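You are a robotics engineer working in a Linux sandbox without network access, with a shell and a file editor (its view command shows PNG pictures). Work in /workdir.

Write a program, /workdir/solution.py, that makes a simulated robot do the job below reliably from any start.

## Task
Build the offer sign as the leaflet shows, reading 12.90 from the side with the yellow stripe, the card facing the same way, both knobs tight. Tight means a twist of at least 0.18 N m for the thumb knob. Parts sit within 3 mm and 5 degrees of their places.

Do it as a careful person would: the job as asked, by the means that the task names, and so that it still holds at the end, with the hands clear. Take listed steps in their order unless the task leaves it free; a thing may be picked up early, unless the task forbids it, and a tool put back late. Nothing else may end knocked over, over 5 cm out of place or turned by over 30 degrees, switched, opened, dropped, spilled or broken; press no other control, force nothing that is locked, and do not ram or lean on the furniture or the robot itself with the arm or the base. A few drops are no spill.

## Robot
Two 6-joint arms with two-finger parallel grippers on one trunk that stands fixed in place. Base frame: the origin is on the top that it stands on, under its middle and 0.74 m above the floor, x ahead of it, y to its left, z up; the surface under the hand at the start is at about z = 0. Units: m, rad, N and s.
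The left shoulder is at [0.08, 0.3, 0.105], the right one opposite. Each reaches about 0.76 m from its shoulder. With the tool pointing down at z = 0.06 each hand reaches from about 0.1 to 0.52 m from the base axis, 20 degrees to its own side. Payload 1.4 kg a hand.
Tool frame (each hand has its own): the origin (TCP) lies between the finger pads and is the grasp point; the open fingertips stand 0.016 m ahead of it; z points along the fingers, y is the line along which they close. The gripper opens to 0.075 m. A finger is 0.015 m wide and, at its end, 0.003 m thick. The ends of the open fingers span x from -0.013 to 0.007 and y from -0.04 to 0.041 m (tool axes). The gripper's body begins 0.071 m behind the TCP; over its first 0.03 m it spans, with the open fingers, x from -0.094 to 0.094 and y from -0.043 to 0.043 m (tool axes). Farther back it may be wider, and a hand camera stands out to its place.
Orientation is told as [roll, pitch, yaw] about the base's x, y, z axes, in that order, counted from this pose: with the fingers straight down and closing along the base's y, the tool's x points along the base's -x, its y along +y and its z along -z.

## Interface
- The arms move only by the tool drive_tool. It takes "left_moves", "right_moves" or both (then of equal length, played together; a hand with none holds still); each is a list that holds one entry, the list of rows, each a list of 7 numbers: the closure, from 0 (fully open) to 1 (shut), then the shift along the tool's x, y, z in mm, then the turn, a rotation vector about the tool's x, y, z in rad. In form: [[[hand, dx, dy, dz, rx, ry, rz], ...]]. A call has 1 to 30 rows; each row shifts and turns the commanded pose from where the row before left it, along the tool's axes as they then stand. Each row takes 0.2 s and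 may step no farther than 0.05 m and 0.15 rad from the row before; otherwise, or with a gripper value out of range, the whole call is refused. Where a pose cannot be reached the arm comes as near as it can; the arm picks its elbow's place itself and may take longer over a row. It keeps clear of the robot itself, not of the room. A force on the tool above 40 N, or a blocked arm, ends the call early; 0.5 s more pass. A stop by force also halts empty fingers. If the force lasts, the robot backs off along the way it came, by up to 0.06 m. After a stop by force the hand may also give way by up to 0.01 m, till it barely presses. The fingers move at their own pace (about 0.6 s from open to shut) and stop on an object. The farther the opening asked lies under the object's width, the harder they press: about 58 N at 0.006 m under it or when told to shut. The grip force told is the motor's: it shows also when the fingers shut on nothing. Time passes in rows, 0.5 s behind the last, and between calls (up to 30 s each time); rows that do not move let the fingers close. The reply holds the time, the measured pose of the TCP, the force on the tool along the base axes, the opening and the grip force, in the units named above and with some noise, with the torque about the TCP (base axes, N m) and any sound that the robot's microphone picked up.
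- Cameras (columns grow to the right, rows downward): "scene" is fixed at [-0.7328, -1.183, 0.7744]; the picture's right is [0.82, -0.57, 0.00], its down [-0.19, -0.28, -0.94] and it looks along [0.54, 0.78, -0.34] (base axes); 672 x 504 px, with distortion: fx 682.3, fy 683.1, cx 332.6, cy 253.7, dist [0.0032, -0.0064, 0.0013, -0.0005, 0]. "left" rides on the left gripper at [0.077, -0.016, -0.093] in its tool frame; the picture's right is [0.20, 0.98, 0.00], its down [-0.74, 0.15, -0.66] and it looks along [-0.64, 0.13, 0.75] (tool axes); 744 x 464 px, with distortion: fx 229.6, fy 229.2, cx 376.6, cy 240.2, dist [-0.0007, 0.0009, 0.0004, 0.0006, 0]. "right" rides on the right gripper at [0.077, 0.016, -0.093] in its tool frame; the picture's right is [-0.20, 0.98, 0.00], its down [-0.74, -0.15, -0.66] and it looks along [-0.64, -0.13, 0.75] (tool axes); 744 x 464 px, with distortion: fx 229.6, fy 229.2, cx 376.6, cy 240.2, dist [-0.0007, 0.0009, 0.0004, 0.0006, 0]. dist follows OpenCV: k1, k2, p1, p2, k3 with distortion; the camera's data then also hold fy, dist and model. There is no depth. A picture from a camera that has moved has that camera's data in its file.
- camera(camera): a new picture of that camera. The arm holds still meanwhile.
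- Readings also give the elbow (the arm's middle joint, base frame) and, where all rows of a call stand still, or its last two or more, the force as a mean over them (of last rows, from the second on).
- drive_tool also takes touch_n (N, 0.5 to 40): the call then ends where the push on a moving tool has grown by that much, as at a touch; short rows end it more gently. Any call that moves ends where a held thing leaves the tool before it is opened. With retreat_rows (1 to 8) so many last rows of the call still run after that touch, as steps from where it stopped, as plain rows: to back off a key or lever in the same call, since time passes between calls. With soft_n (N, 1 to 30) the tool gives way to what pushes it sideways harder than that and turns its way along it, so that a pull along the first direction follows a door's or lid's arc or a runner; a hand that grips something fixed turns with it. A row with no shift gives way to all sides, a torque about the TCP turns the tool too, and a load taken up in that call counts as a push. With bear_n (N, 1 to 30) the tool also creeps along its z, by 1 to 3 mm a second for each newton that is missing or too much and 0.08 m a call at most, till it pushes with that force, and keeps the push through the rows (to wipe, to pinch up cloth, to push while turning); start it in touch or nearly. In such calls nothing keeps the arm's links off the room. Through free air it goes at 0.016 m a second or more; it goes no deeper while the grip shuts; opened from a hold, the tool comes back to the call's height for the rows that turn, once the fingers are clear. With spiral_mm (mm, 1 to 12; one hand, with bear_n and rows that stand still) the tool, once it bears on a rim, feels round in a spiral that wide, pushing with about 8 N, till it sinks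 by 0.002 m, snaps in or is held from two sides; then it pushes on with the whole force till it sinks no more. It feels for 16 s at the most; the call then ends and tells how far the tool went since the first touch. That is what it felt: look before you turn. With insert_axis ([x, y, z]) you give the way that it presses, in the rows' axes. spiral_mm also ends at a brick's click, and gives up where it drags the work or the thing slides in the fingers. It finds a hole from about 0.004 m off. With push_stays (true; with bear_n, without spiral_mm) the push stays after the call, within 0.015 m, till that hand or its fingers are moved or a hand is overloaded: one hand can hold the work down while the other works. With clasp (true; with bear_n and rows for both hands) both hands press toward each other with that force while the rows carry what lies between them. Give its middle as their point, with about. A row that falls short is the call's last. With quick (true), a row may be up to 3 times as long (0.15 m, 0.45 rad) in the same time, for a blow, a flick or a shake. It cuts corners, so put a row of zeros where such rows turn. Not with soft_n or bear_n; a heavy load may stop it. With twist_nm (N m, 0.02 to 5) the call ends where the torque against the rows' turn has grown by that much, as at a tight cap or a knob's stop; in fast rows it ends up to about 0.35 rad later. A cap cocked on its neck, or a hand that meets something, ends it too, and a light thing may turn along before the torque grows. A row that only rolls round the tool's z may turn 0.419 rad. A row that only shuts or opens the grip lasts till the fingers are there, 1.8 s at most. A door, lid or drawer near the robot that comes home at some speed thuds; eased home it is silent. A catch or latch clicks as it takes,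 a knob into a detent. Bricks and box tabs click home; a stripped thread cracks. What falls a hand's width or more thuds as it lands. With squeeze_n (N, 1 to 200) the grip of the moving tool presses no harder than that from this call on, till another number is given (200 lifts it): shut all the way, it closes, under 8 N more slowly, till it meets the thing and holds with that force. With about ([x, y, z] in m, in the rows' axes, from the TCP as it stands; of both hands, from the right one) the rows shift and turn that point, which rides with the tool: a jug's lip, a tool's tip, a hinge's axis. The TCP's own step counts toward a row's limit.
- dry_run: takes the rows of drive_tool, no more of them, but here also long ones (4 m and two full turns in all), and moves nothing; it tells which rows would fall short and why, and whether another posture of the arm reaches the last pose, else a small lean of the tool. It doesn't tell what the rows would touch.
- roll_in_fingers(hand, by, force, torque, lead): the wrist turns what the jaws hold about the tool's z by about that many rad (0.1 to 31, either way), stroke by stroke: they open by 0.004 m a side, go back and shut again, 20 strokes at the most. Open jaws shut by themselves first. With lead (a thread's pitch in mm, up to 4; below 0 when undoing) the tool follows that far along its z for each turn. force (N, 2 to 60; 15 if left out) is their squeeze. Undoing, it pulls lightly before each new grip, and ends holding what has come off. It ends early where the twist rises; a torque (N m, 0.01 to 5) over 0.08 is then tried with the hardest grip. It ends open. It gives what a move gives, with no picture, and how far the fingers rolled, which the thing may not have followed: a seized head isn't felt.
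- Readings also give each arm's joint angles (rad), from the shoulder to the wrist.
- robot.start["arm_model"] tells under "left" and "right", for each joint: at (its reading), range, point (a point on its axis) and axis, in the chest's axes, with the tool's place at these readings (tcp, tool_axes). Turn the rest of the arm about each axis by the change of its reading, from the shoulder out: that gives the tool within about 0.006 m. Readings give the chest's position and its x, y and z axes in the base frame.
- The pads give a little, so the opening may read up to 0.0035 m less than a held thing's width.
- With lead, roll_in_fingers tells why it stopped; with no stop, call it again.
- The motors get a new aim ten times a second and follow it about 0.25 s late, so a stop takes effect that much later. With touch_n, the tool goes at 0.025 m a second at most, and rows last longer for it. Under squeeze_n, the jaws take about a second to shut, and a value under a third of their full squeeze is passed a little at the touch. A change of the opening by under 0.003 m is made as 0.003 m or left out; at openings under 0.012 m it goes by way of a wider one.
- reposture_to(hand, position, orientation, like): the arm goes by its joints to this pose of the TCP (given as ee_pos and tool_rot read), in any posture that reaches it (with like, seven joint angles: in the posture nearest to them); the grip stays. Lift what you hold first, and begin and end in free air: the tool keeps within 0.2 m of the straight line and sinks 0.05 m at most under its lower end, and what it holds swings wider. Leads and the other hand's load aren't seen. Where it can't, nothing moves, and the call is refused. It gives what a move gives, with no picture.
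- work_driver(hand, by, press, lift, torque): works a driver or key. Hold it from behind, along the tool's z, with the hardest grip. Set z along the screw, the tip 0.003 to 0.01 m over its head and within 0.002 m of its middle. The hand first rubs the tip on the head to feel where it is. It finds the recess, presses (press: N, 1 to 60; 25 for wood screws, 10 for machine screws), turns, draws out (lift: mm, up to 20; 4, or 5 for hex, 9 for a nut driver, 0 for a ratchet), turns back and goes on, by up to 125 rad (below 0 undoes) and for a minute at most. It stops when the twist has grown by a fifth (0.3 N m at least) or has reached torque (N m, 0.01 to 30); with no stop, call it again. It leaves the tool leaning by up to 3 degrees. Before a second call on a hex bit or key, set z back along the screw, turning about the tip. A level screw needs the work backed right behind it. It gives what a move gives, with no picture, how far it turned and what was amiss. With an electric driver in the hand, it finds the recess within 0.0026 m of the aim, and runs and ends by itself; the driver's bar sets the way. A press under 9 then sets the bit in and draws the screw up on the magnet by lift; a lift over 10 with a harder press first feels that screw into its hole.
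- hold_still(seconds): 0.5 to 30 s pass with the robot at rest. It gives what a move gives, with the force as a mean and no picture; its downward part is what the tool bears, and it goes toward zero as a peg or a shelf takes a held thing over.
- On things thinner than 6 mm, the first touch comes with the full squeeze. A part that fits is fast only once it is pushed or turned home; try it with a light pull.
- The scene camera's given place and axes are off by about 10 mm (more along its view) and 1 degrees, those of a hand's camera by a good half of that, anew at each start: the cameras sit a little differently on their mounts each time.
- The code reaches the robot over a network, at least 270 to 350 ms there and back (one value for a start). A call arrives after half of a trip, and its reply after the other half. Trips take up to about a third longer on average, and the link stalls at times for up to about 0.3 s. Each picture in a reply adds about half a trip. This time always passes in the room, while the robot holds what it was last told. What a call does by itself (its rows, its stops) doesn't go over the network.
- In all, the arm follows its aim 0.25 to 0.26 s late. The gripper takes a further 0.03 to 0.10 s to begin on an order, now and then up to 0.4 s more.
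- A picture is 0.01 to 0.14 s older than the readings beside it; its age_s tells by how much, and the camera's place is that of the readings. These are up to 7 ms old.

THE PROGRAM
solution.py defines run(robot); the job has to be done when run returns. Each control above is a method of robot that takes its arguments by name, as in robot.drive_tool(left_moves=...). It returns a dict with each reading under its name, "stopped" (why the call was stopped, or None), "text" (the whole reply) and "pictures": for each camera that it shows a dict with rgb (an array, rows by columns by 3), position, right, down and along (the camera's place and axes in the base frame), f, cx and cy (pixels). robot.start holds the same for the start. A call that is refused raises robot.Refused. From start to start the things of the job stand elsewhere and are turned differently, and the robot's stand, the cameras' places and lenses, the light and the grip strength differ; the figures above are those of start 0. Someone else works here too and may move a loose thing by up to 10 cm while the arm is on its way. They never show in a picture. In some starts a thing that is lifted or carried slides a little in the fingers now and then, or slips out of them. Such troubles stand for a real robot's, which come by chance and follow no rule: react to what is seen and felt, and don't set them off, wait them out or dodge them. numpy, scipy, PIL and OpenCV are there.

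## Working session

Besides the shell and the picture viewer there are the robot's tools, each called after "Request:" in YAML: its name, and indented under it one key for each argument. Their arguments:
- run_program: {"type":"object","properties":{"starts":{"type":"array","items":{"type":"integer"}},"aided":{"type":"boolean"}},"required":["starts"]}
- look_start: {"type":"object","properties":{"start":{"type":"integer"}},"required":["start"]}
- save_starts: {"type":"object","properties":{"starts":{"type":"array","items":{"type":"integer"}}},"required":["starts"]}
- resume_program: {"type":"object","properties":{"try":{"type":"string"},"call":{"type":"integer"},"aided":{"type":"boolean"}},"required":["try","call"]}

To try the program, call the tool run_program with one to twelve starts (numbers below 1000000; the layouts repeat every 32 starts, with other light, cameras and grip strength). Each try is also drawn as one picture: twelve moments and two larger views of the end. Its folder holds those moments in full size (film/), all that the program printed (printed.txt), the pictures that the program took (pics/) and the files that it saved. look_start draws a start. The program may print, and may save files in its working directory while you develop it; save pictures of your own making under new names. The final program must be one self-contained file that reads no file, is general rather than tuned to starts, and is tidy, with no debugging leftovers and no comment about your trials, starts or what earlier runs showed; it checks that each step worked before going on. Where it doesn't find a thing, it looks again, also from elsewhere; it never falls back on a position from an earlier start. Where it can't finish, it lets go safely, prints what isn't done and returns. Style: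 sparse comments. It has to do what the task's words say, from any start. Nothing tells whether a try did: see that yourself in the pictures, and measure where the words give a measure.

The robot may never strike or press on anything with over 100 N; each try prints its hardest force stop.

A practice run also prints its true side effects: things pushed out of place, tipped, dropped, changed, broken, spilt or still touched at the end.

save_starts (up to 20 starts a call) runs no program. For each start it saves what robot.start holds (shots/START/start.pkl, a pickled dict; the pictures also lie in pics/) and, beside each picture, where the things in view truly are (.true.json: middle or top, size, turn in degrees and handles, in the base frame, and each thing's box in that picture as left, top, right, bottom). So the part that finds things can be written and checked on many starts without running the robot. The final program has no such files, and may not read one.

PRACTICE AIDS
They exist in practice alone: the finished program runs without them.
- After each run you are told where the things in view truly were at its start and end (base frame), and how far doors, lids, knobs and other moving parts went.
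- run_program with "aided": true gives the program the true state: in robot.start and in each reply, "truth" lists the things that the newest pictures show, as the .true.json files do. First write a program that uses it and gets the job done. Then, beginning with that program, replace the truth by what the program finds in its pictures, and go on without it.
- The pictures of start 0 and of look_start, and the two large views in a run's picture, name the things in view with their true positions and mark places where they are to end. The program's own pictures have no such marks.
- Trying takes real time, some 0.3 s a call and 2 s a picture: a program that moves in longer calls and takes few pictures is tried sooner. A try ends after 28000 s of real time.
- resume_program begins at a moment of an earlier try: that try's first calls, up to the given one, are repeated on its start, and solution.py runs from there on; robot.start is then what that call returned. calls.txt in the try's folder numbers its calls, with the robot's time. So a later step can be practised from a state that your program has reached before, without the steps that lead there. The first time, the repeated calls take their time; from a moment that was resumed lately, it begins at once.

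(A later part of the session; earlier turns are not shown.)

View /workdir/view/a.png

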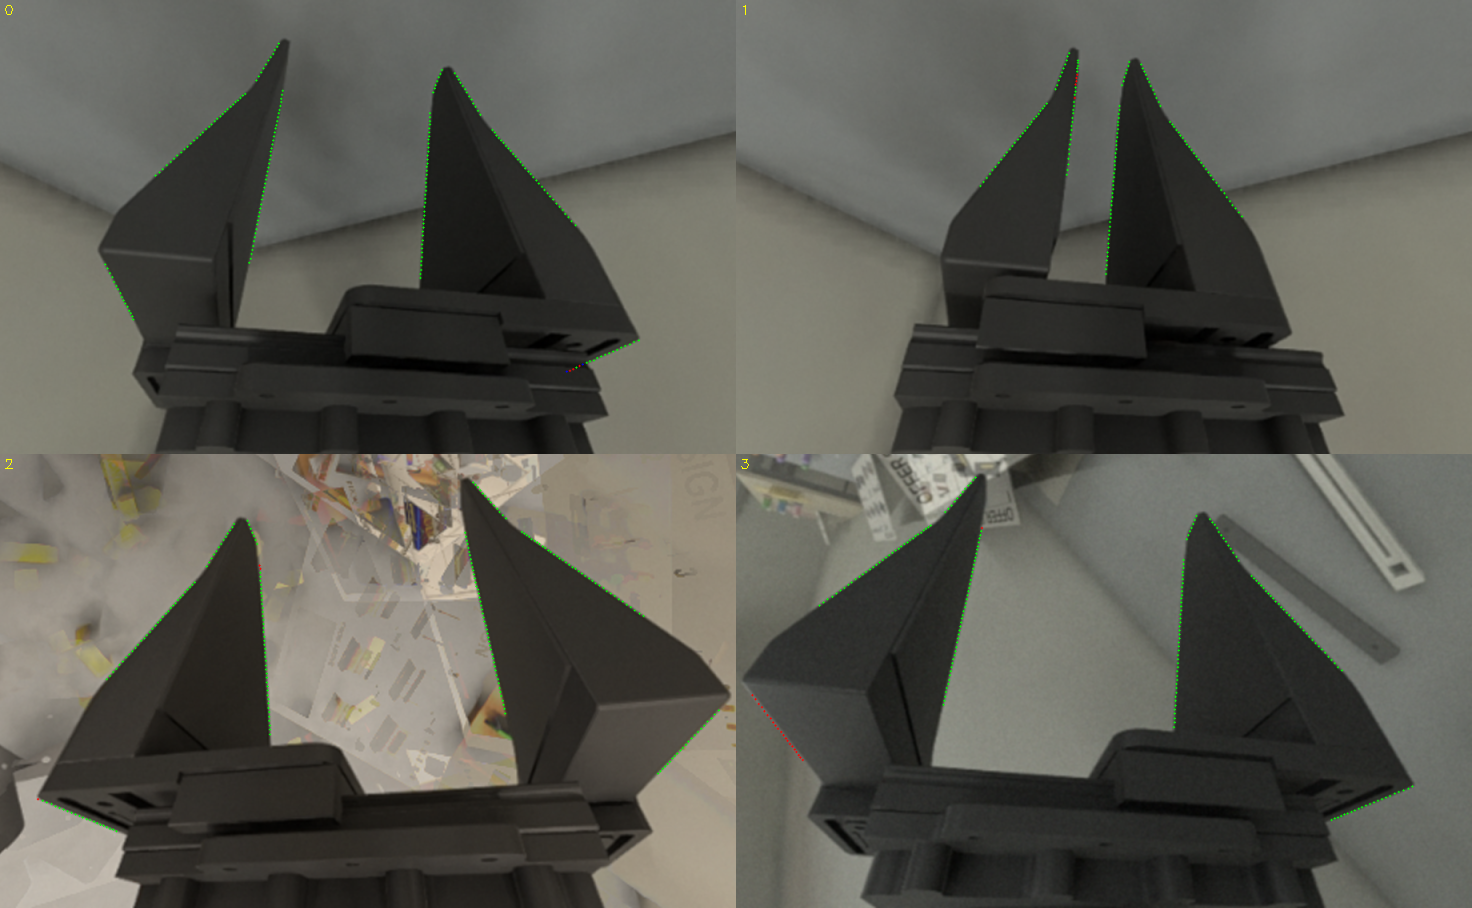

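```bash
cd /workdir; python - <<'E'
s=open('src/d_picture.py').read()
i=s.index('    @cached_property\n    def balanced')
s=s[:i]+'''    @cached_property
    def balanced(self):
        """The picture in multiples of the table's colour."""
        u = grid(range(8, self.last[0], 12), range(8, self.last[1], 12))
        free = self.lookup(self.free, u) > 0
        near = free & (norm(self.on_plane(u, 0)[:, :2] - [0.2, self.pose()[1, 3]]) < 0.4)
        samples = self.lookup(self.rgb, u[near if near.sum() > 60 else free])
        grey = samples.std(1) < 0.2 * samples.mean(1)
        table = np.median(samples[grey] if grey.sum() > 20 else samples, 0)
        return (self.rgb + 3) / (table + 3).astype(np.float32)

    @cached_property
    def colours(self):
        """How much each pixel is of each colour. Dark and white only count against their surroundings."""
        r, g, b = cv2.split(cv2.GaussianBlur(self.balanced, (0, 0), 0.6))
        light, rich = np.log((r + g + b) / 3), 1 - b / np.maximum(r, g)
        hue = (g - b) / np.maximum(r - b, 0.02)
        vivid = ramp(rich, 0.22, 0.36)
        yellow = vivid * ramp(hue, 0.6, 0.7) * ramp(hue, 1.4, 1.1)
        red = vivid * ramp(hue, 0.33, 0.22)
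        printed = vivid * cv2.morphologyEx(yellow, cv2.MORPH_CLOSE, np.ones((11, 11), np.uint8))
        maps = {DARK: (1 - vivid) * np.clip(-light / 0.35, -1.5, 2.5) - vivid,
                WHITE: (1 - vivid) * np.clip(light / 0.3 + np.minimum(rich, 0.15) / 0.12, -1.5, 3) - vivid,
                RED: red * (1 - printed),
                YELLOW: printed,
                GREEN: vivid * ramp(hue, 1.4, 2),
                WOOD: vivid * ramp(hue, 0.22, 0.33) * ramp(hue, 0.7, 0.6),
                METAL: (1 - vivid) * np.minimum(abs(light - cv2.blur(light, (41, 41))) / 0.15, 2)}
        return np.stack([maps[colour] for colour in sorted(maps)]).astype(np.float16)
'''
s=s.replace("pieces.append(grid([-0.094, 0.007], [-0.046, 0.046], [-0.063, -0.125]))","""pieces.append(grid([-0.07, 0.008], [-0.046, 0.046], [-0.069, -0.125]))
        pieces.append(grid([-0.03, 0.008], self.arm.side * (gap / 2 + np.array([-0.036, 0.026])), [-0.0625, -0.072]))""")
s=s.replace("for t in (0, finger_thickness(z))]","for t in (0, finger_thickness(z) + 0.001)]").replace("levels = [0.016, -0.012, -0.045, -0.053, -0.072]","levels = [0.016, -0.012, -0.042, -0.053, -0.072]")
open('src/d_picture.py','w').write(s)

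s=open('src/b_arm.py').read()
s=s.replace("[-0.065, -0.045, 0.016], [-0.09, -0.05, -0.006]","[-0.065, -0.042, 0.016], [-0.09, -0.053, -0.006]")
open('src/b_arm.py','w').write(s)

s=open('src/c_shapes.py').read()
s=s.replace("""        self.skin, self.halo = np.zeros((0, 8)), np.zeros((0, 10))
""","""        self.skin, self.halo = np.zeros((0, 7)), np.zeros((0, 10))
        self.badge = None
""")
s=s.replace("""                self.paint(middle + a * half[k] * w, size[i] * u, size[j] * v, a * w, self.colour)
""","""                face = self.spots(middle + a * half[k] * w, size[i] * u, size[j] * v, a * w)
                self.skin = np.vstack([self.skin, face])
""")
a=s.index("    def paint(");b=s.index("    def loop(")
s=s[:a]+'''    def spots(self, middle, u, v, face):
        steps = grid(*(spaced(norm(side), 26, 1 + (norm(side) > 10) + (norm(side) > 26)) for side in (u, v)))
        area = norm(u) * norm(v) / len(steps)
        return np.array([np.r_[self.point(middle + a * unit(u) + b * unit(v)), face, area] for a, b in steps])

'''+s[b:]
s=s.replace("            self.paint(np.array(middle), u, v, face, colour, weight=4)\n","            self.badge = colour, self.spots(middle, u, v, face)\n")
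s+='''LEAFLET = (Shape((420, 2, 297), WHITE).box((420, 2, 297))
           .box((420, 70, 200), (0, 36, 0), edges=False, painted=False))
LEAFLET_LEAN = rot(0, -0.47)


def open_fingers(side):
    """The edges of the open fingers that stand out against the room in the hand's own camera."""
    shape, toward_lens = Shape((0, 0, 0), METAL), unit(np.array([0.7, 0, -0.7]))
    lines = [(k, a, b) for k in (-1, 1) for a, b in (((7, 2.85, 15), (7, 7.63, -12)),
                                                     ((7, 7.63, -12), (7, 23, -48.7)),
                                                     ((-7.1, 0, 14.2), (-54.1, 2.36, -41.6)))]
    lines += [(1, (6, 0, 15.7), (-6, 0, 14.3)), (-1, (4, 24.4, -62.6), (-27, 24.4, -62.6)),
              (1, (4, 26, -68.8), (-18, 26, -68.8))]
    for k, *ends in lines:
        a, b = (np.array(ends) + [0, 37.45, 0]) * [1, k * side, 1]
        shape.edge(a, b, toward_lens, toward_lens)
    return shape
'''
open('src/c_shapes.py','w').write(s)

s=open('src/f_track.py').read()
a=s.index("def colour_match");b=s.index("def climb")
s=s[:a]+'''def colour_match(picture, shape, poses, open_view):
    """For each pose: how well the shape's colour fills its outline and ends there, and how much of it shows."""
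    M = inv(picture.pose()) @ poses
    eye = pos(inv(M))

    def facing(spots, first):
        return eye @ spots[:, first:first + 3].T - (spots[:, :3] * spots[:, first:first + 3]).sum(1)

    def sample(spots, weights, colour):
        u = picture.pixels(apply(M, spots[:, :3]))
        shown = weights * picture.lookup(open_view, u)
        share = shown.sum(1) / (weights.sum(1) + 1e-9)
        return picture.lookup(picture.colours[colour], u), shown / (shown.sum(1, keepdims=True) + 1e-9), share

    skin, halo = shape.skin, shape.halo
    inner, inner_weights, shown = sample(skin, np.maximum(facing(skin, 3), 0) * skin[:, 6], shape.colour)
    outer, outer_weights, around = sample(halo, (facing(halo, 3) * facing(halo, 6) < 0) * halo[:, 9], shape.colour)
    high, low = (inner * inner_weights).sum(1, keepdims=True), (outer * outer_weights).sum(1, keepdims=True)
    level, step = (high + low) / 2, np.maximum(high - low, 0.1) / 3
    fits = ((ramp(inner, level - step, level + step) * inner_weights).sum(1)
            - (ramp(outer, level - step, level + step) * outer_weights).sum(1)) * ramp(high - low, 0, 0.7)[:, 0]
    if shape.badge:
        colour, spots = shape.badge
        values, weights, share = sample(spots, np.ones_like(facing(spots, 3)), colour)
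        share *= ramp(facing(spots, 3)[:, 0] / norm(eye), 0.1, 0.3) / 2
        fits += share * ((values * weights).sum(1) - fits)
    return fits, np.minimum(shown, 1.5 * around)


'''+s[b:]
open('src/f_track.py','w').write(s)
E
cat > src/g_sight.py <<'E'
# ---------------------------------------------------------------- finding things

UPRIGHT = np.eye(3)[None]
SLIDE = np.diag([0.005, 0.005, 0, 0, 0, 0.1])


class Sight(Belief):
    """Finds things in pictures and feeds what it measures to the filter."""

    def boxes(self, skip=()):
        return FIXTURES + [box for thing in self.known() if thing not in skip for box in thing.boxes()]

    def open_view(self, picture, skip=()):
        """1 where neither the robot nor a known thing is in the picture."""
        view, back = picture.free.copy(), inv(picture.pose())
        for T, half in self.boxes(skip):
            corners = apply(back @ T, grid([-1, 1], [-1, 1], [-1, 1]) * (half + 0.001))
            if corners[:, 2].min() > 0.02:
                cv2.fillConvexPoly(view, cv2.convexHull(picture.pixels(corners).round().astype(np.int32)), 0)
        for centre, radius in zip(apply(back, picture.balls[:, :3]), picture.balls[:, 3]):
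            if centre[2] > 0.06:
                size = radius * picture.focal[0] * norm(centre) / centre[2] ** 2
                cv2.circle(view, picture.pixels(centre).round().astype(int).tolist(), int(size) + 1, 0, -1)
        return view

    def track(self, picture, thing, start=None, need=0.55):
        """Measure a thing where it is expected. Gives the share of its edges found, None if it is hidden."""
        J, prior = self.seen_from(picture, thing), thing.pose()
        cov = J @ self.cov @ J.T
        T, boxes = prior if start is None else start, self.boxes([thing])
        outline = Outline(picture, thing.shape, T, boxes)
        if len(outline.points) < 10 or outline.shown < 0.2:
            return None
        moves = outline.project(T)[2]
        near = cov
        if norm(moves @ root(cov)).max() > 5 and thing.shape.colour != METAL:
            view, precision = self.open_view(picture, [thing]), np.linalg.inv(cov + 1e-12 * np.eye(6))

            def score(poses):
                fits, shown = colour_match(picture, thing.shape, poses, view)
                steps = between(prior, poses)
                return fits * ramp(shown, 0, 0.4) - 0.004 * (steps @ precision * steps).sum(1)

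            scatter = RNG.normal(size=(600, 6)) * RNG.uniform(0, 1.3, (600, 1)) @ root(cov).T
            T = climb(score, nudged(T, scatter), root(cov), (0.4, 0.25, 0.15, 0.1, 0.06))[0]
            near = np.linalg.inv(precision + moves.T @ moves / len(moves) / 2.0 ** 2)
            outline = Outline(picture, thing.shape, T, boxes)
            if len(outline.points) < 10:
                return None
        T, information, pull, support = outline.refine(outline.search(T, near), prior, cov)
        surprise = pull @ np.linalg.pinv(information + information @ cov @ information, 1e-9) @ pull
        if surprise > 40:
            return 0.0
        if support >= need:
            self.correct(J, information, pull)
        return support

    def take_in(self, picture, things=None):
        self.wander(picture.arm, picture.q)
        return {thing: self.track(picture, thing) for thing in things or self.known()}

    def learn_lens(self, picture):
        """Find where the camera sits from a picture of the open fingers against a blurred room."""
        fingers = self.add("fingers", open_fingers(picture.arm.side))
        self.put(fingers, np.eye(4), np.zeros(6), picture.arm)
        picture.free = np.ones_like(picture.free)
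        for _ in range(12):
            found = self.track(picture, fingers, need=0.8)
            if found and found >= 0.8:
                break
        self.things.remove(fingers)
        return found

    def from_above(self, shape, pictures, views, height, centre, radius, cell):
        """The shape's colour on a level plane, as all pictures show it together."""
        steps = np.arange(-radius, radius, cell)
        points = np.stack(np.broadcast_arrays(centre[0] + steps[:, None], centre[1] + steps, height), -1)
        total, weights = np.zeros((2, len(steps), len(steps)), np.float32)
        for picture, view in zip(pictures, views):
            seen = apply(inv(picture.pose()), points)
            u = picture.pixels(seen)
            weight = picture.lookup(view, u) / norm(seen) ** 3
            total += weight * picture.lookup(picture.colours[shape.colour], u)
            weights += weight
        return points, total / (weights + 0.5), (weights > 0).astype(np.float32)

    def hunt(self, shape, pictures, allowed, centre, radius, turns=UPRIGHT, tries=6, skip=()):
        """Poses on the table at which the pictures show a shape, with their scores, the best first."""
        views, cell, seeds = [self.open_view(picture, skip) for picture in pictures], 0.004, []
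        for rest in shape.resting(turns):
            size = abs(axes(rest)) @ shape.size
            points, plan, covered = self.from_above(shape, pictures, views, 0.7 * size[2], centre, radius, cell)
            yaws = np.arange(0, np.pi, 0.09 if size.max() > 0.1 else 0.4)
            responses = np.array([footprint_response(plan, covered, size, yaw, cell) for yaw in yaws])
            best = responses.max(0) * allowed(points)
            peaks = np.argwhere((best > 0.1) & (best == cv2.dilate(best, np.ones((9, 9), np.uint8))))
            seeds += [(best[i, j], frame(points[i, j] * [1, 1, 0], rot(2, yaws[responses[:, i, j].argmax()])) @ rest)
                      for i, j in peaks]
        found = []
        for _, seed in sorted(seeds, key=lambda seed: -seed[0])[:tries]:
            merit = [colour_match(picture, shape, seed[None], view)[1][0] / norm(pos(picture.pose()) - pos(seed))
                     for picture, view in zip(pictures, views)]
            chosen = [k for k in np.argsort(merit)[::-1][:5] if merit[k] > 0]

            def score(poses):
                fits, shown = np.moveaxis([colour_match(pictures[k], shape, poses, views[k]) for k in chosen], 1, 0)
                return (fits * shown).sum(0) / (shown.sum(0) + 0.15)

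            if chosen:
                spins = np.arange(0, 2 * np.pi, np.pi if shape.size.max() > 0.1 else np.pi / 8)
                poses = frame(pos(seed), rot(2, spins) @ axes(seed))
                step = SLIDE * [1, 1, 1, 1, 1, min(0.08 / shape.size.max(), 2)]
                found.append(climb(score, poses, step, (1.5, 1, 0.5, 0.3), keep=6))
        return sorted(found, key=lambda hit: -hit[1])

    def find_base(self, picture):
        """The base by its yellow stripe, in one picture of a camera whose place is only roughly known."""
        count, labels = cv2.connectedComponents(((picture.colours[YELLOW] > 0.5) * picture.free).astype(np.uint8))
        best = None, 0
        for label in range(1, count):
            spots = picture.on_plane(np.argwhere(labels == label)[:, ::-1], 0.012)[:, :2]
            if len(spots) < 80 or not np.isfinite(spots).all() or norm(spots.mean(0)) > 0.8:
                continue
            middle = spots.mean(0)
            spread, directions = np.linalg.eigh(np.cov(spots.T))
            width, length = np.sqrt(12 * spread)
            if 0.09 < length < 0.15 and 0.01 < width < 0.026:
                yaws = np.arctan2(*directions[::-1, 1]) + np.array([0, np.pi])
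                poses = frame(np.r_[middle, 0], rot(2, yaws)) @ frame((0, 0.0343, 0.018))
                hit = climb(lambda T: np.prod(colour_match(picture, BASE, T, picture.free), 0), poses,
                            np.diag([0.005, 0.005, 0.008, 0.03, 0.03, 0.04]), (1, 1, 0.6, 0.35, 0.2))
                if hit[1] > best[1] and abs(wrap(yaw_of(hit[0]) + QUARTER)) < 1.4:
                    best = hit
        return best


def footprint_response(plan, covered, size, yaw, cell):
    """How much a rectangle at each place of a plan stands out from the strip around it."""
    half = int(norm(size[:2]) / 2 / cell) + 5
    steps = np.arange(-half, half + 1) * cell
    local = abs(np.stack(np.broadcast_arrays(steps[:, None], steps), -1) @ rot(2, yaw)[:2, :2])
    outside = (local - size[:2] / 2).max(-1)
    means = []
    for region in (outside < 0, (outside > 0.004) & (outside < 0.014)):
        kernel = (region / region.sum()).astype(np.float32)
        share = cv2.filter2D(covered, -1, kernel)
        means.append(cv2.filter2D(plan, -1, kernel) / np.maximum(share, 0.05))
        outside_share = share
    return (means[0] - means[1]) * ramp(outside_share, 0.2, 0.6)
E
sed -i 's/np.clip(p.colours.astype(np.float32)@pal,0,255)/np.clip(np.moveaxis(p.colours,0,-1).astype(np.float32).clip(0,1)@pal,0,255)/' dev/off.py
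cat >> dev/off.py <<'E'
def lens(B,pics,L=None):
    out=[]
    for a in B.arms:
        ps=[p for p in pics if p.arm is a][:5];p=ps[0];a.q,a.way=p.q,p.way
        m=Picture(a,B.arms,dict(rgb=np.median([p.rgb for p in ps],0),f=p.focal[0],fy=p.focal[1],cx=p.centre[0],cy=p.centre[1],dist=p.dist))
        out.append(B.learn_lens(m))
    return out
E
cat > /tmp/t.py <<'E'
import sys;sys.path.insert(0,'/workdir/dev')
from off import *
out=[]
for s,i in((5,3),(0,2),(2,3),(7,8),(30,3),(6,4),(8,14),(9,4),(1,0),(3,0),(4,0)):
    B=Sight();pics,th=survey(s,B);t0=time.time();f=lens(B,pics);p=pics[i];out+=[draw(p,[]),cmap(p)]
    print(s,np.round(f,2),[(a.cal[LENS]*1000).round(1) for a in B.arms],(np.sqrt(np.diag(B.cov)[B.arms[0].slots[LENS]])*1000).round(2),round(time.time()-t0,2))
    b=[tpose(t) for t in th if t['name']=='sign base'][0];t0=time.time()
    print('   ',[(i,round(float(h[1]),2),int(norm(pos(h[0])-pos(b))*1000)) for i,p in enumerate(pics) for h in [B.find_base(p)] if h[0] is not None],round(time.time()-t0,2))
mont(out[:16],'/workdir/view/a.png',4,.62)
E
python /tmp/t.py
```

```text
5 [0.93 0.93] [array([-9.9,  5.8,  5.6,  6.6,  1.8, -5.7]), array([-6.9, -5.5,  6.8,  1.5, -8. ,  2.3])] [0.22 0.5  0.23 1.73 2.27 3.34] 0.27
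    [(2, 0.91, 13), (3, 0.85, 21), (4, 0.89, 19), (5, 1.0, 28), (10, 0.74, 460), (13, 0.98, 29)] 1.04
0 [0.95 0.91] [array([ 2.8, -3.5, -5.6, -3.2,  3.2, -1.5]), array([-0. ,  1.5, -1.9,  6.2,  2.2,  2.7])] [0.27 0.59 0.28 2.31 2.82 3.99] 0.19
    [(1, 0.96, 8), (3, 0.61, 473), (5, 0.74, 475), (8, 0.97, 14), (9, 0.78, 20), (14, 0.5, 454), (15, 0.8, 465), (16, 0.56, 194), (18, 0.7, 477)] 1.27
2 [0.96 0.97] [array([ 3.5,  5.4,  5.7, -9.8,  9.2, -1.3]), array([ 0.7, -0.9, -0. ,  0.6, -1.2,  3.6])] [0.24 0.49 0.25 1.61 2.57 3.52] 0.18
    [(0, 0.8, 35), (1, 0.98, 16), (5, 0.73, 22), (6, 0.45, 666), (8, 1.0, 29)] 1.02
7 [0.93 0.91] [array([ 0.8, -3.5, -7.6, -0.5, -0.7, -7.4]), array([-4.1, -1.2,  2.2, 11.9,  0.7, -4.3])] [0.28 0.63 0.28 2.52 2.8  4.14] 0.18
    [(0, 0.5, 366), (2, 0.61, 488), (3, 0.61, 484), (4, 0.76, 497), (6, 0.82, 492), (8, 0.99, 17), (9, 0.99, 28), (12, 0.49, 321), (13, 0.79, 464), (15, 0.81, 469), (16, 0.84, 479), (18, 0.72, 489)] 1.31
30 [0.93 0.85] [array([-4.1, -1.6,  0.3,  1.9, -3.3,  1.5]), array([ -8. ,  -1.3,  13.1, -11.2,  -5.8,   5.8])] [0.25 0.56 0.25 2.06 2.51 3.8 ] 0.15
    [(2, 0.5, 219), (3, 1.0, 26), (4, 0.71, 25), (5, 0.91, 34), (7, 0.94, 37), (10, 0.97, 20)] 1.14
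6 [0.86 0.96] [array([  6.7,   7. , -13.4,   0.6,   3. ,  -9.3]), array([-3.6, -4.2,  0.3, -7. ,  3.5,  9.3])] [0.3  0.72 0.34 2.94 3.2  4.69] 0.16
    [(0, 0.74, 30), (2, 0.99, 22), (3, 0.77, 22), (4, 0.99, 27), (5, 1.0, 27)] 0.56
8 [0.96 0.9 ] [array([ 3.6, -6.4, -1. ,  5.6, -5.8,  3.7]), array([ 2.2, -3.4,  2.9,  4.6, -1.9, -0.8])] [0.28 0.54 0.28 2.09 2.86 3.77] 0.2
    [(3, 0.91, 27), (6, 0.74, 502), (10, 0.8, 470), (11, 0.62, 502), (12, 0.91, 29), (13, 0.97, 32), (15, 0.91, 39), (18, 0.85, 507), (19, 0.43, 378)] 1.21
9 [0.96 0.93] [array([ 1.1,  2.1, -3.9, 12.1,  0.8, -7.8]), array([ 4.4,  1.9,  0.2, -2.5, -2.5,  0.7])] [0.25 0.59 0.27 2.22 2.71 3.97] 0.19
    [(2, 0.87, 22), (3, 0.98, 17), (5, 1.0, 35), (12, 0.96, 10), (13, 0.98, 22), (14, 0.47, 690), (15, 0.96, 12), (18, 0.78, 450)] 1.05
1 [0.93 0.93] [array([ 0.3, -5.5,  0.7,  1.4, -1. ,  4.2]), array([-3.1, -2.4,  2.3,  2.8,  1.8,  3.9])] [0.27 0.55 0.27 2.12 2.76 3.82] 0.19
    [(2, 0.9, 30), (3, 0.98, 29), (5, 0.87, 24), (6, 0.78, 523), (12, 0.99, 15), (13, 0.96, 26), (14, 0.81, 7), (15, 1.0, 23), (18, 0.82, 499)] 1.0
3 [0.96 0.93] [array([  8. ,  -0.1, -11.9,   4.2,   4.3,  -8.4]), array([ 0.1, -4.3, -1.1,  0.4, -0.1,  6.1])] [0.28 0.61 0.3  2.54 3.02 4.09] 0.17
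    [(2, 0.91, 16), (3, 0.97, 12), (5, 0.93, 15), (10, 0.8, 404), (12, 0.73, 77), (13, 0.98, 32), (15, 1.0, 21), (18, 0.64, 398)] 1.01
4 [0.93 0.91] [array([ 3.9, -0.7, -3.4, -0.9,  8.5, -4. ]), array([ 4.4, -2. , -5.8,  9.2, -9. ,  3.8])] [0.27 0.58 0.28 2.12 2.79 3.99] 0.16
    [(2, 0.38, 677), (3, 0.65, 371), (4, 0.65, 381), (5, 0.81, 387), (6, 0.8, 392), (8, 0.97, 24), (9, 0.97, 35), (12, 0.49, 328), (15, 0.67, 357), (16, 0.79, 365)] 1.16
```

View /workdir/view/a.png

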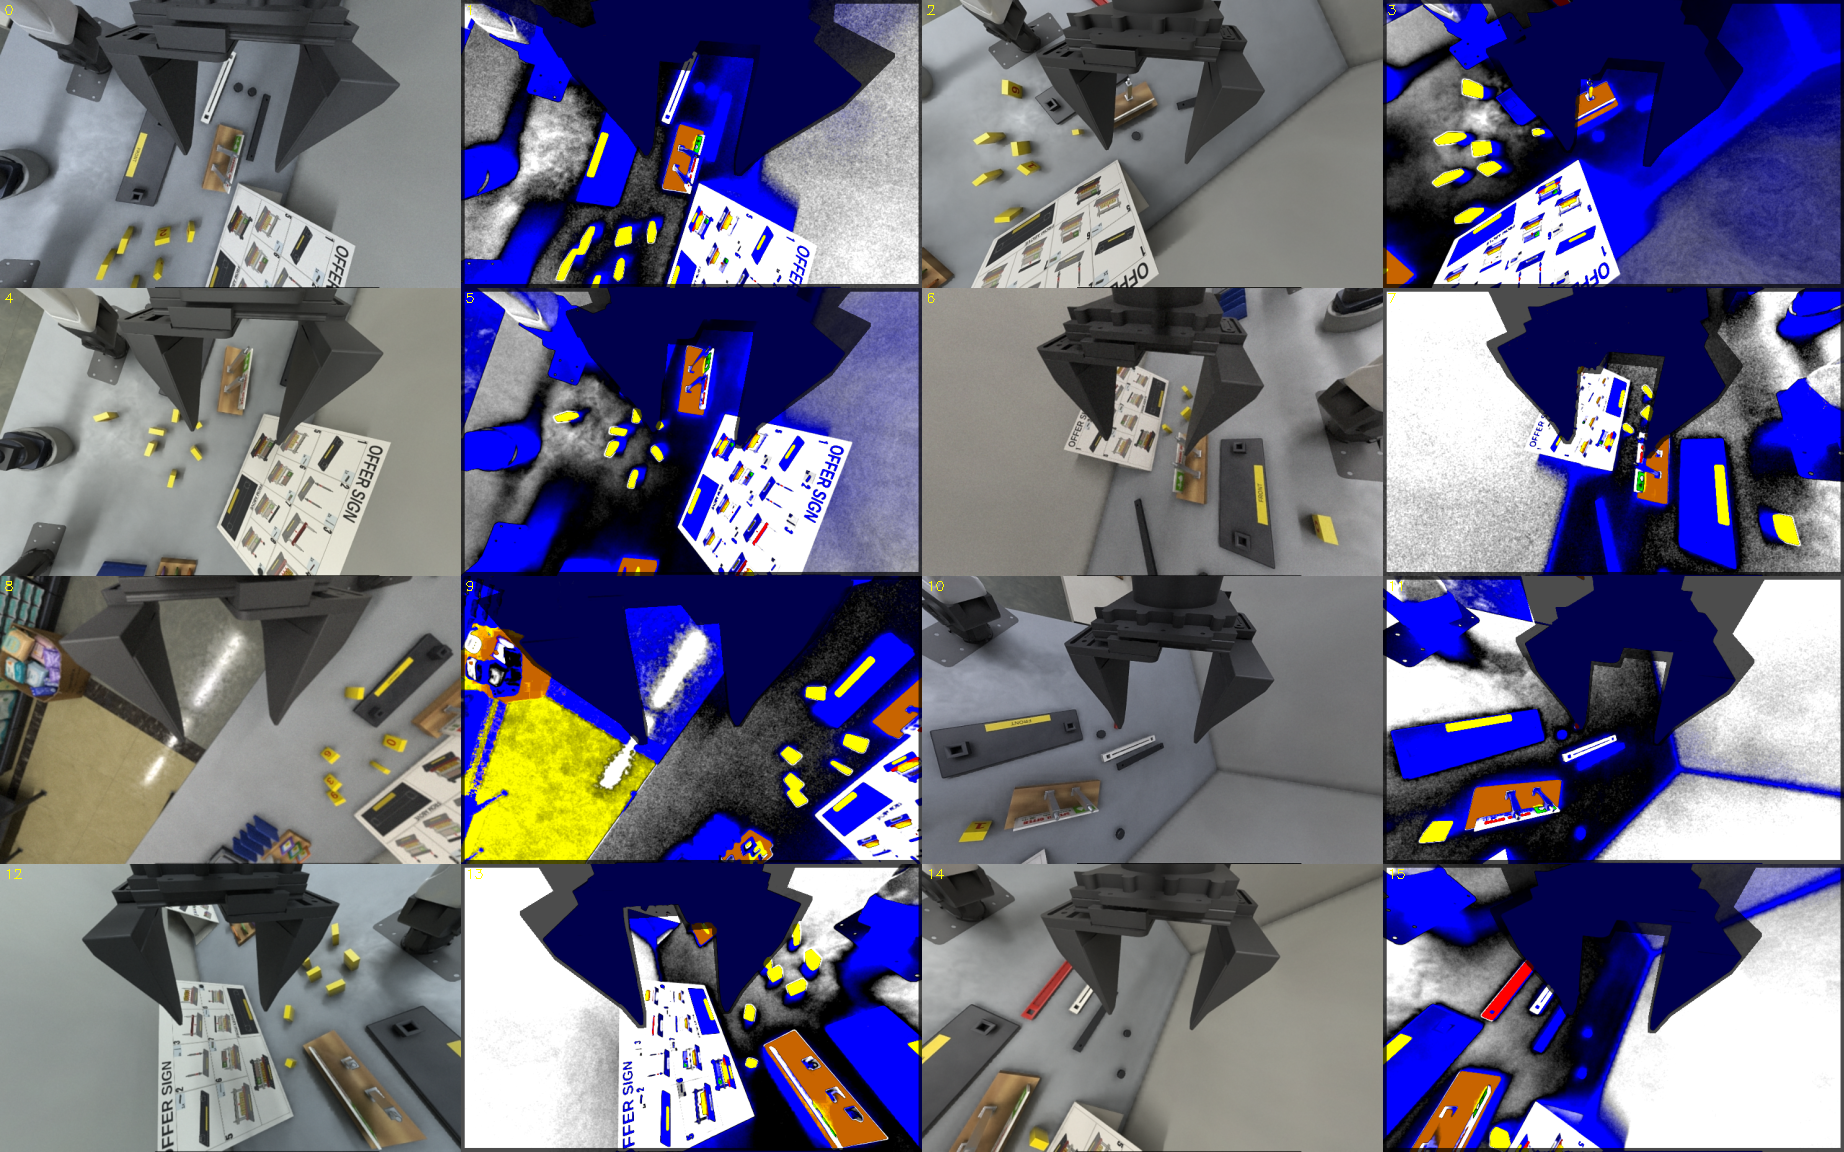

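```bash
cd /workdir; cat > /tmp/t.py <<'E'
import sys;sys.path.insert(0,'/workdir/dev')
from off import *
def go(s,verbose=True):
    B=Sight();pics,th=survey(s,B);t0=time.time();lens(B,pics)
    TB=[tpose(t) for t in th if t['name']=='sign base'][0]
    hits=sorted([(B.find_base(p),i) for i,p in enumerate(pics)],key=lambda h:-h[0][1])
    base=B.add('base',BASE);(T,sc),i=hits[0]
    B.put(base,frame([*pos(T)[:2],.018],rot(2,yaw_of(T))),np.array([40,40,.01,.1,.1,100])*1e-3)
    B.wander(pics[i].arm,pics[i].q);r=[B.track(pics[i],base,T)]
    for (T,sc),i in hits[1:]:
        if sc>.8 and norm(pos(T)-pos(base.T))<.07: B.wander(pics[i].arm,pics[i].q);r.append(B.track(pics[i],base,T))
    print(s,'base',np.round(r,2))
    def steady(p):
        J=B.seen_from(p,base);return np.sqrt(np.trace((J@B.cov@J.T)[:3,:3]))<.012
    def allowed(P):
        L=apply(inv(base.T),P.reshape(-1,3)).reshape(P.shape);return (abs(L[...,0])<.6)&(L[...,1]<.42)&(L[...,1]>-.3)
    def confirm(t):
        r=[]
        for p in sorted(pics,key=lambda p:norm(pos(p.pose())-pos(t.T))):
            if steady(p): r.append(B.take_in(p,[t])[t])
        return np.round([x for x in r if x is not None],1)
    def err(t):
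        G=TB@inv(base.T)@t.T;c=[x for x in th if x['name'] in NAMES and NAMES[x['name']][1].colour==t.shape.colour or 'leaflet' in x['name']]
        x=min(c,key=lambda x:norm(pos(G)-x['centre']));return x['name'][:12],((pos(G)-x['centre'])*1000).round(1)[:2],round(float(np.degrees(wrap(yaw_of(G)-np.radians(x['yaw']),np.pi))),1)
    centre=apply(base.T,[0,.06,0])
    for n,sh,cnt in(('holder',HOLDER,1),('tile rail',TILE_RAIL,1),('card rail',CARD_RAIL,1),('top rail',TOP_RAIL,1),('tile',TILES['3'],7),('knob',KNOB,2)):
        t1=time.time();ps=[p for p in pics if steady(p)]
        H=B.hunt(sh,ps,allowed,centre,.68,tries=cnt+3)
        print('  ',n,len(ps),np.round([h[1] for h in H],2),round(time.time()-t1,1))
        for T,sc in H[:cnt]:
            t=B.add(n,sh);B.put(t,T);print('      ',confirm(t),err(t))
    print(round(time.time()-t0,1));return B,pics
for s in map(int,sys.argv[1:]): B,pics=go(s)
mont([draw(p,[(t.shape,t.T) for t in B.known()]) for p in [pics[i] for i in(1,2,3,5,8,9)]],'/workdir/view/a.png',2,1)
E
python /tmp/t.py 5 0
```

```text
5 base [0.79 0.54 0.48 0.56 0.58]
   holder 10 [0.73 0.3  0.11 0.1 ] 1.5
       [0.7 0.5 0.6 1.  0.8 0.9 0.9 0.8 0.8 0.8] ('post holder', array([-3.2, -1.2]), -0.4)
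   tile rail 10 [0.96 0.07] 1.5
       [0.9 0.9 0.9 0.9 0.8 0.9] ('tile rail', array([-0.4,  0.8]), 0.0)
   card rail 10 [0.87 0.42 0.39 0.38] 1.5
       [0.9 1.  1.  1.  0.8 0.8 0.9 1. ] ('card rail', array([-0.3, -1.2]), -0.7)
   top rail 10 [0.91 0.46 0.46 0.33] 1.5
       [0.4 0.9 1.  0.8 1.  1.  1.  0.9 0.9 0.8] ('top rail', array([ 0.4, -1.4]), 0.1)
   tile 10 [0.95 0.93 0.87 0.82 0.79 0.54 0.51 0.39 0.29 0.09] 0.5
       [0.7 0.8 0.8 0.9 0.8] ('figure one t', array([-1.2, -1.8]), -0.0)
       [0.9 0.9 0.9] ('figure two t', array([-1.7, -0.6]), -0.0)
       [0.9 0.8] ('figure zero ', array([-2.3,  1.5]), -0.8)
       [0.6] ('decimal poin', array([-0.5, -8.4]), -29.4)
       [1.] ('figure six t', array([-2.1,  1.7]), -0.8)
       [] ('figure three', array([-2.1, 20.4]), -10.4)
       [0.6 0.7 0.7 0.5 0.4 0.5] ('figure one t', array([149. ,  59.2]), -20.9)
   knob 10 [0.96 0.94 0.62 0.57 0.49] 0.5
       [1.  0.8 0.7 0.8 0.8 0.8 0.8 0.8] ('thumb knob', array([ 0. , -1.5]), 54.8)
       [0.9 1.  0.7 0.9 0.8 0.8 0.8] ('thumb knob', array([ 0.2, -1.2]), -58.6)
9.6
0 base [0.76 0.86]
   holder 10 [0.75 0.38 0.35 0.25] 1.5
       [0.5 0.9 0.9 0.9 0.8 1.  0.9 0.9 0.9] ('post holder', array([-0. , -1.2]), 0.1)
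   tile rail 10 [0.95 0.24 0.16 0.06] 1.6
       [0.9 0.9 1.  1.  0.9] ('tile rail', array([-0.1, -0.5]), 0.2)
   card rail 10 [0.84 0.48 0.41 0.39] 1.6
       [1.  1.  1.  1.  0.8] ('card rail', array([-0. , -0.5]), -0.2)
   top rail 10 [0.95 0.58 0.5  0.42] 1.6
       [1.  0.8 0.6 1.  0.6 0.6 1.  1. ] ('top rail', array([ 0.6, -0.4]), -0.3)
   tile 10 [0.96 0.96 0.95 0.95 0.93 0.91 0.65 0.49 0.22 0.2 ] 0.7
       [0.8 0.8 0.9 0.8 0.9] ('figure zero ', array([-1.9, -0.7]), -0.3)
       [0.9 0.8 0.8 0.9 0.8 0.7 1. ] ('figure nine ', array([-0.5, -0.5]), 0.2)
       [1.  0.9 1.  1. ] ('figure three', array([-0.8, -1.4]), -0.7)
       [1.  0.8 0.9 0.8 0.7 0.7] ('figure one t', array([ 0.7, -1.2]), 0.4)
       [0.8 0.8 0.8 0.8] ('figure six t', array([-1. , -0.4]), -0.2)
       [0.7 0.9 1.  0.9 1. ] ('figure two t', array([-1.3, -0.9]), -1.5)
       [0.2 0.3 0.4 0.5 0.4 0.5 0.4] ('decimal poin', array([ 3.1, -4.9]), 68.9)
   knob 10 [0.96 0.88 0.83 0.82 0.49] 0.5
       [1.  0.8 0.9 0.8 0.8 0.8 0.8 0.7] ('thumb knob', array([-0.3, -0.2]), -21.6)
       [0.5 0.5 0.4 0.4 0.5 0.5] ('sign base', array([ -81.4, -150.9]), 67.1)
10.1
```

```bash
cd /workdir; cat > /tmp/t2.py <<'E'
import sys;sys.argv=['','5']
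exec(open('/tmp/t.py').read().replace("print(","(lambda *a:0)("))
base=B.things[0]
xs=np.arange(-1.0,1.2,.0015);ys=np.arange(.7,-.5,-.0015)
P=np.stack(np.broadcast_arrays(xs[None],ys[:,None],-.018),-1);W=apply(base.T,P.reshape(-1,3)).reshape(P.shape)
acc=np.zeros(P.shape);wt=np.zeros(P.shape[:2])
for p in pics:
    Y=apply(inv(p.pose()),W);u=p.pixels(Y);w=p.lookup(B.open_view(p,B.things),u)/norm(Y)**8;acc+=w[...,None]*p.lookup(p.rgb,u);wt+=w
im=(acc/(wt[...,None]+1e-9))[...,::-1].astype(np.uint8).copy()
for x in np.arange(-1,1.2,.1):
    for y in np.arange(-.5,.71,.1):
        c=(int((x+1)/.0015),int((.7-y)/.0015));cv2.circle(im,c,2,(0,255,0),-1)
        if abs(y+.4)<.01: cv2.putText(im,'%.1f'%x,c,0,.4,(0,255,0))
        if abs(x+1)<.01: cv2.putText(im,'%.1f'%y,c,0,.4,(0,255,0))
cv2.imwrite('/workdir/view/b.png',im)
E
python /tmp/t2.py
```

```text
(no output)
```

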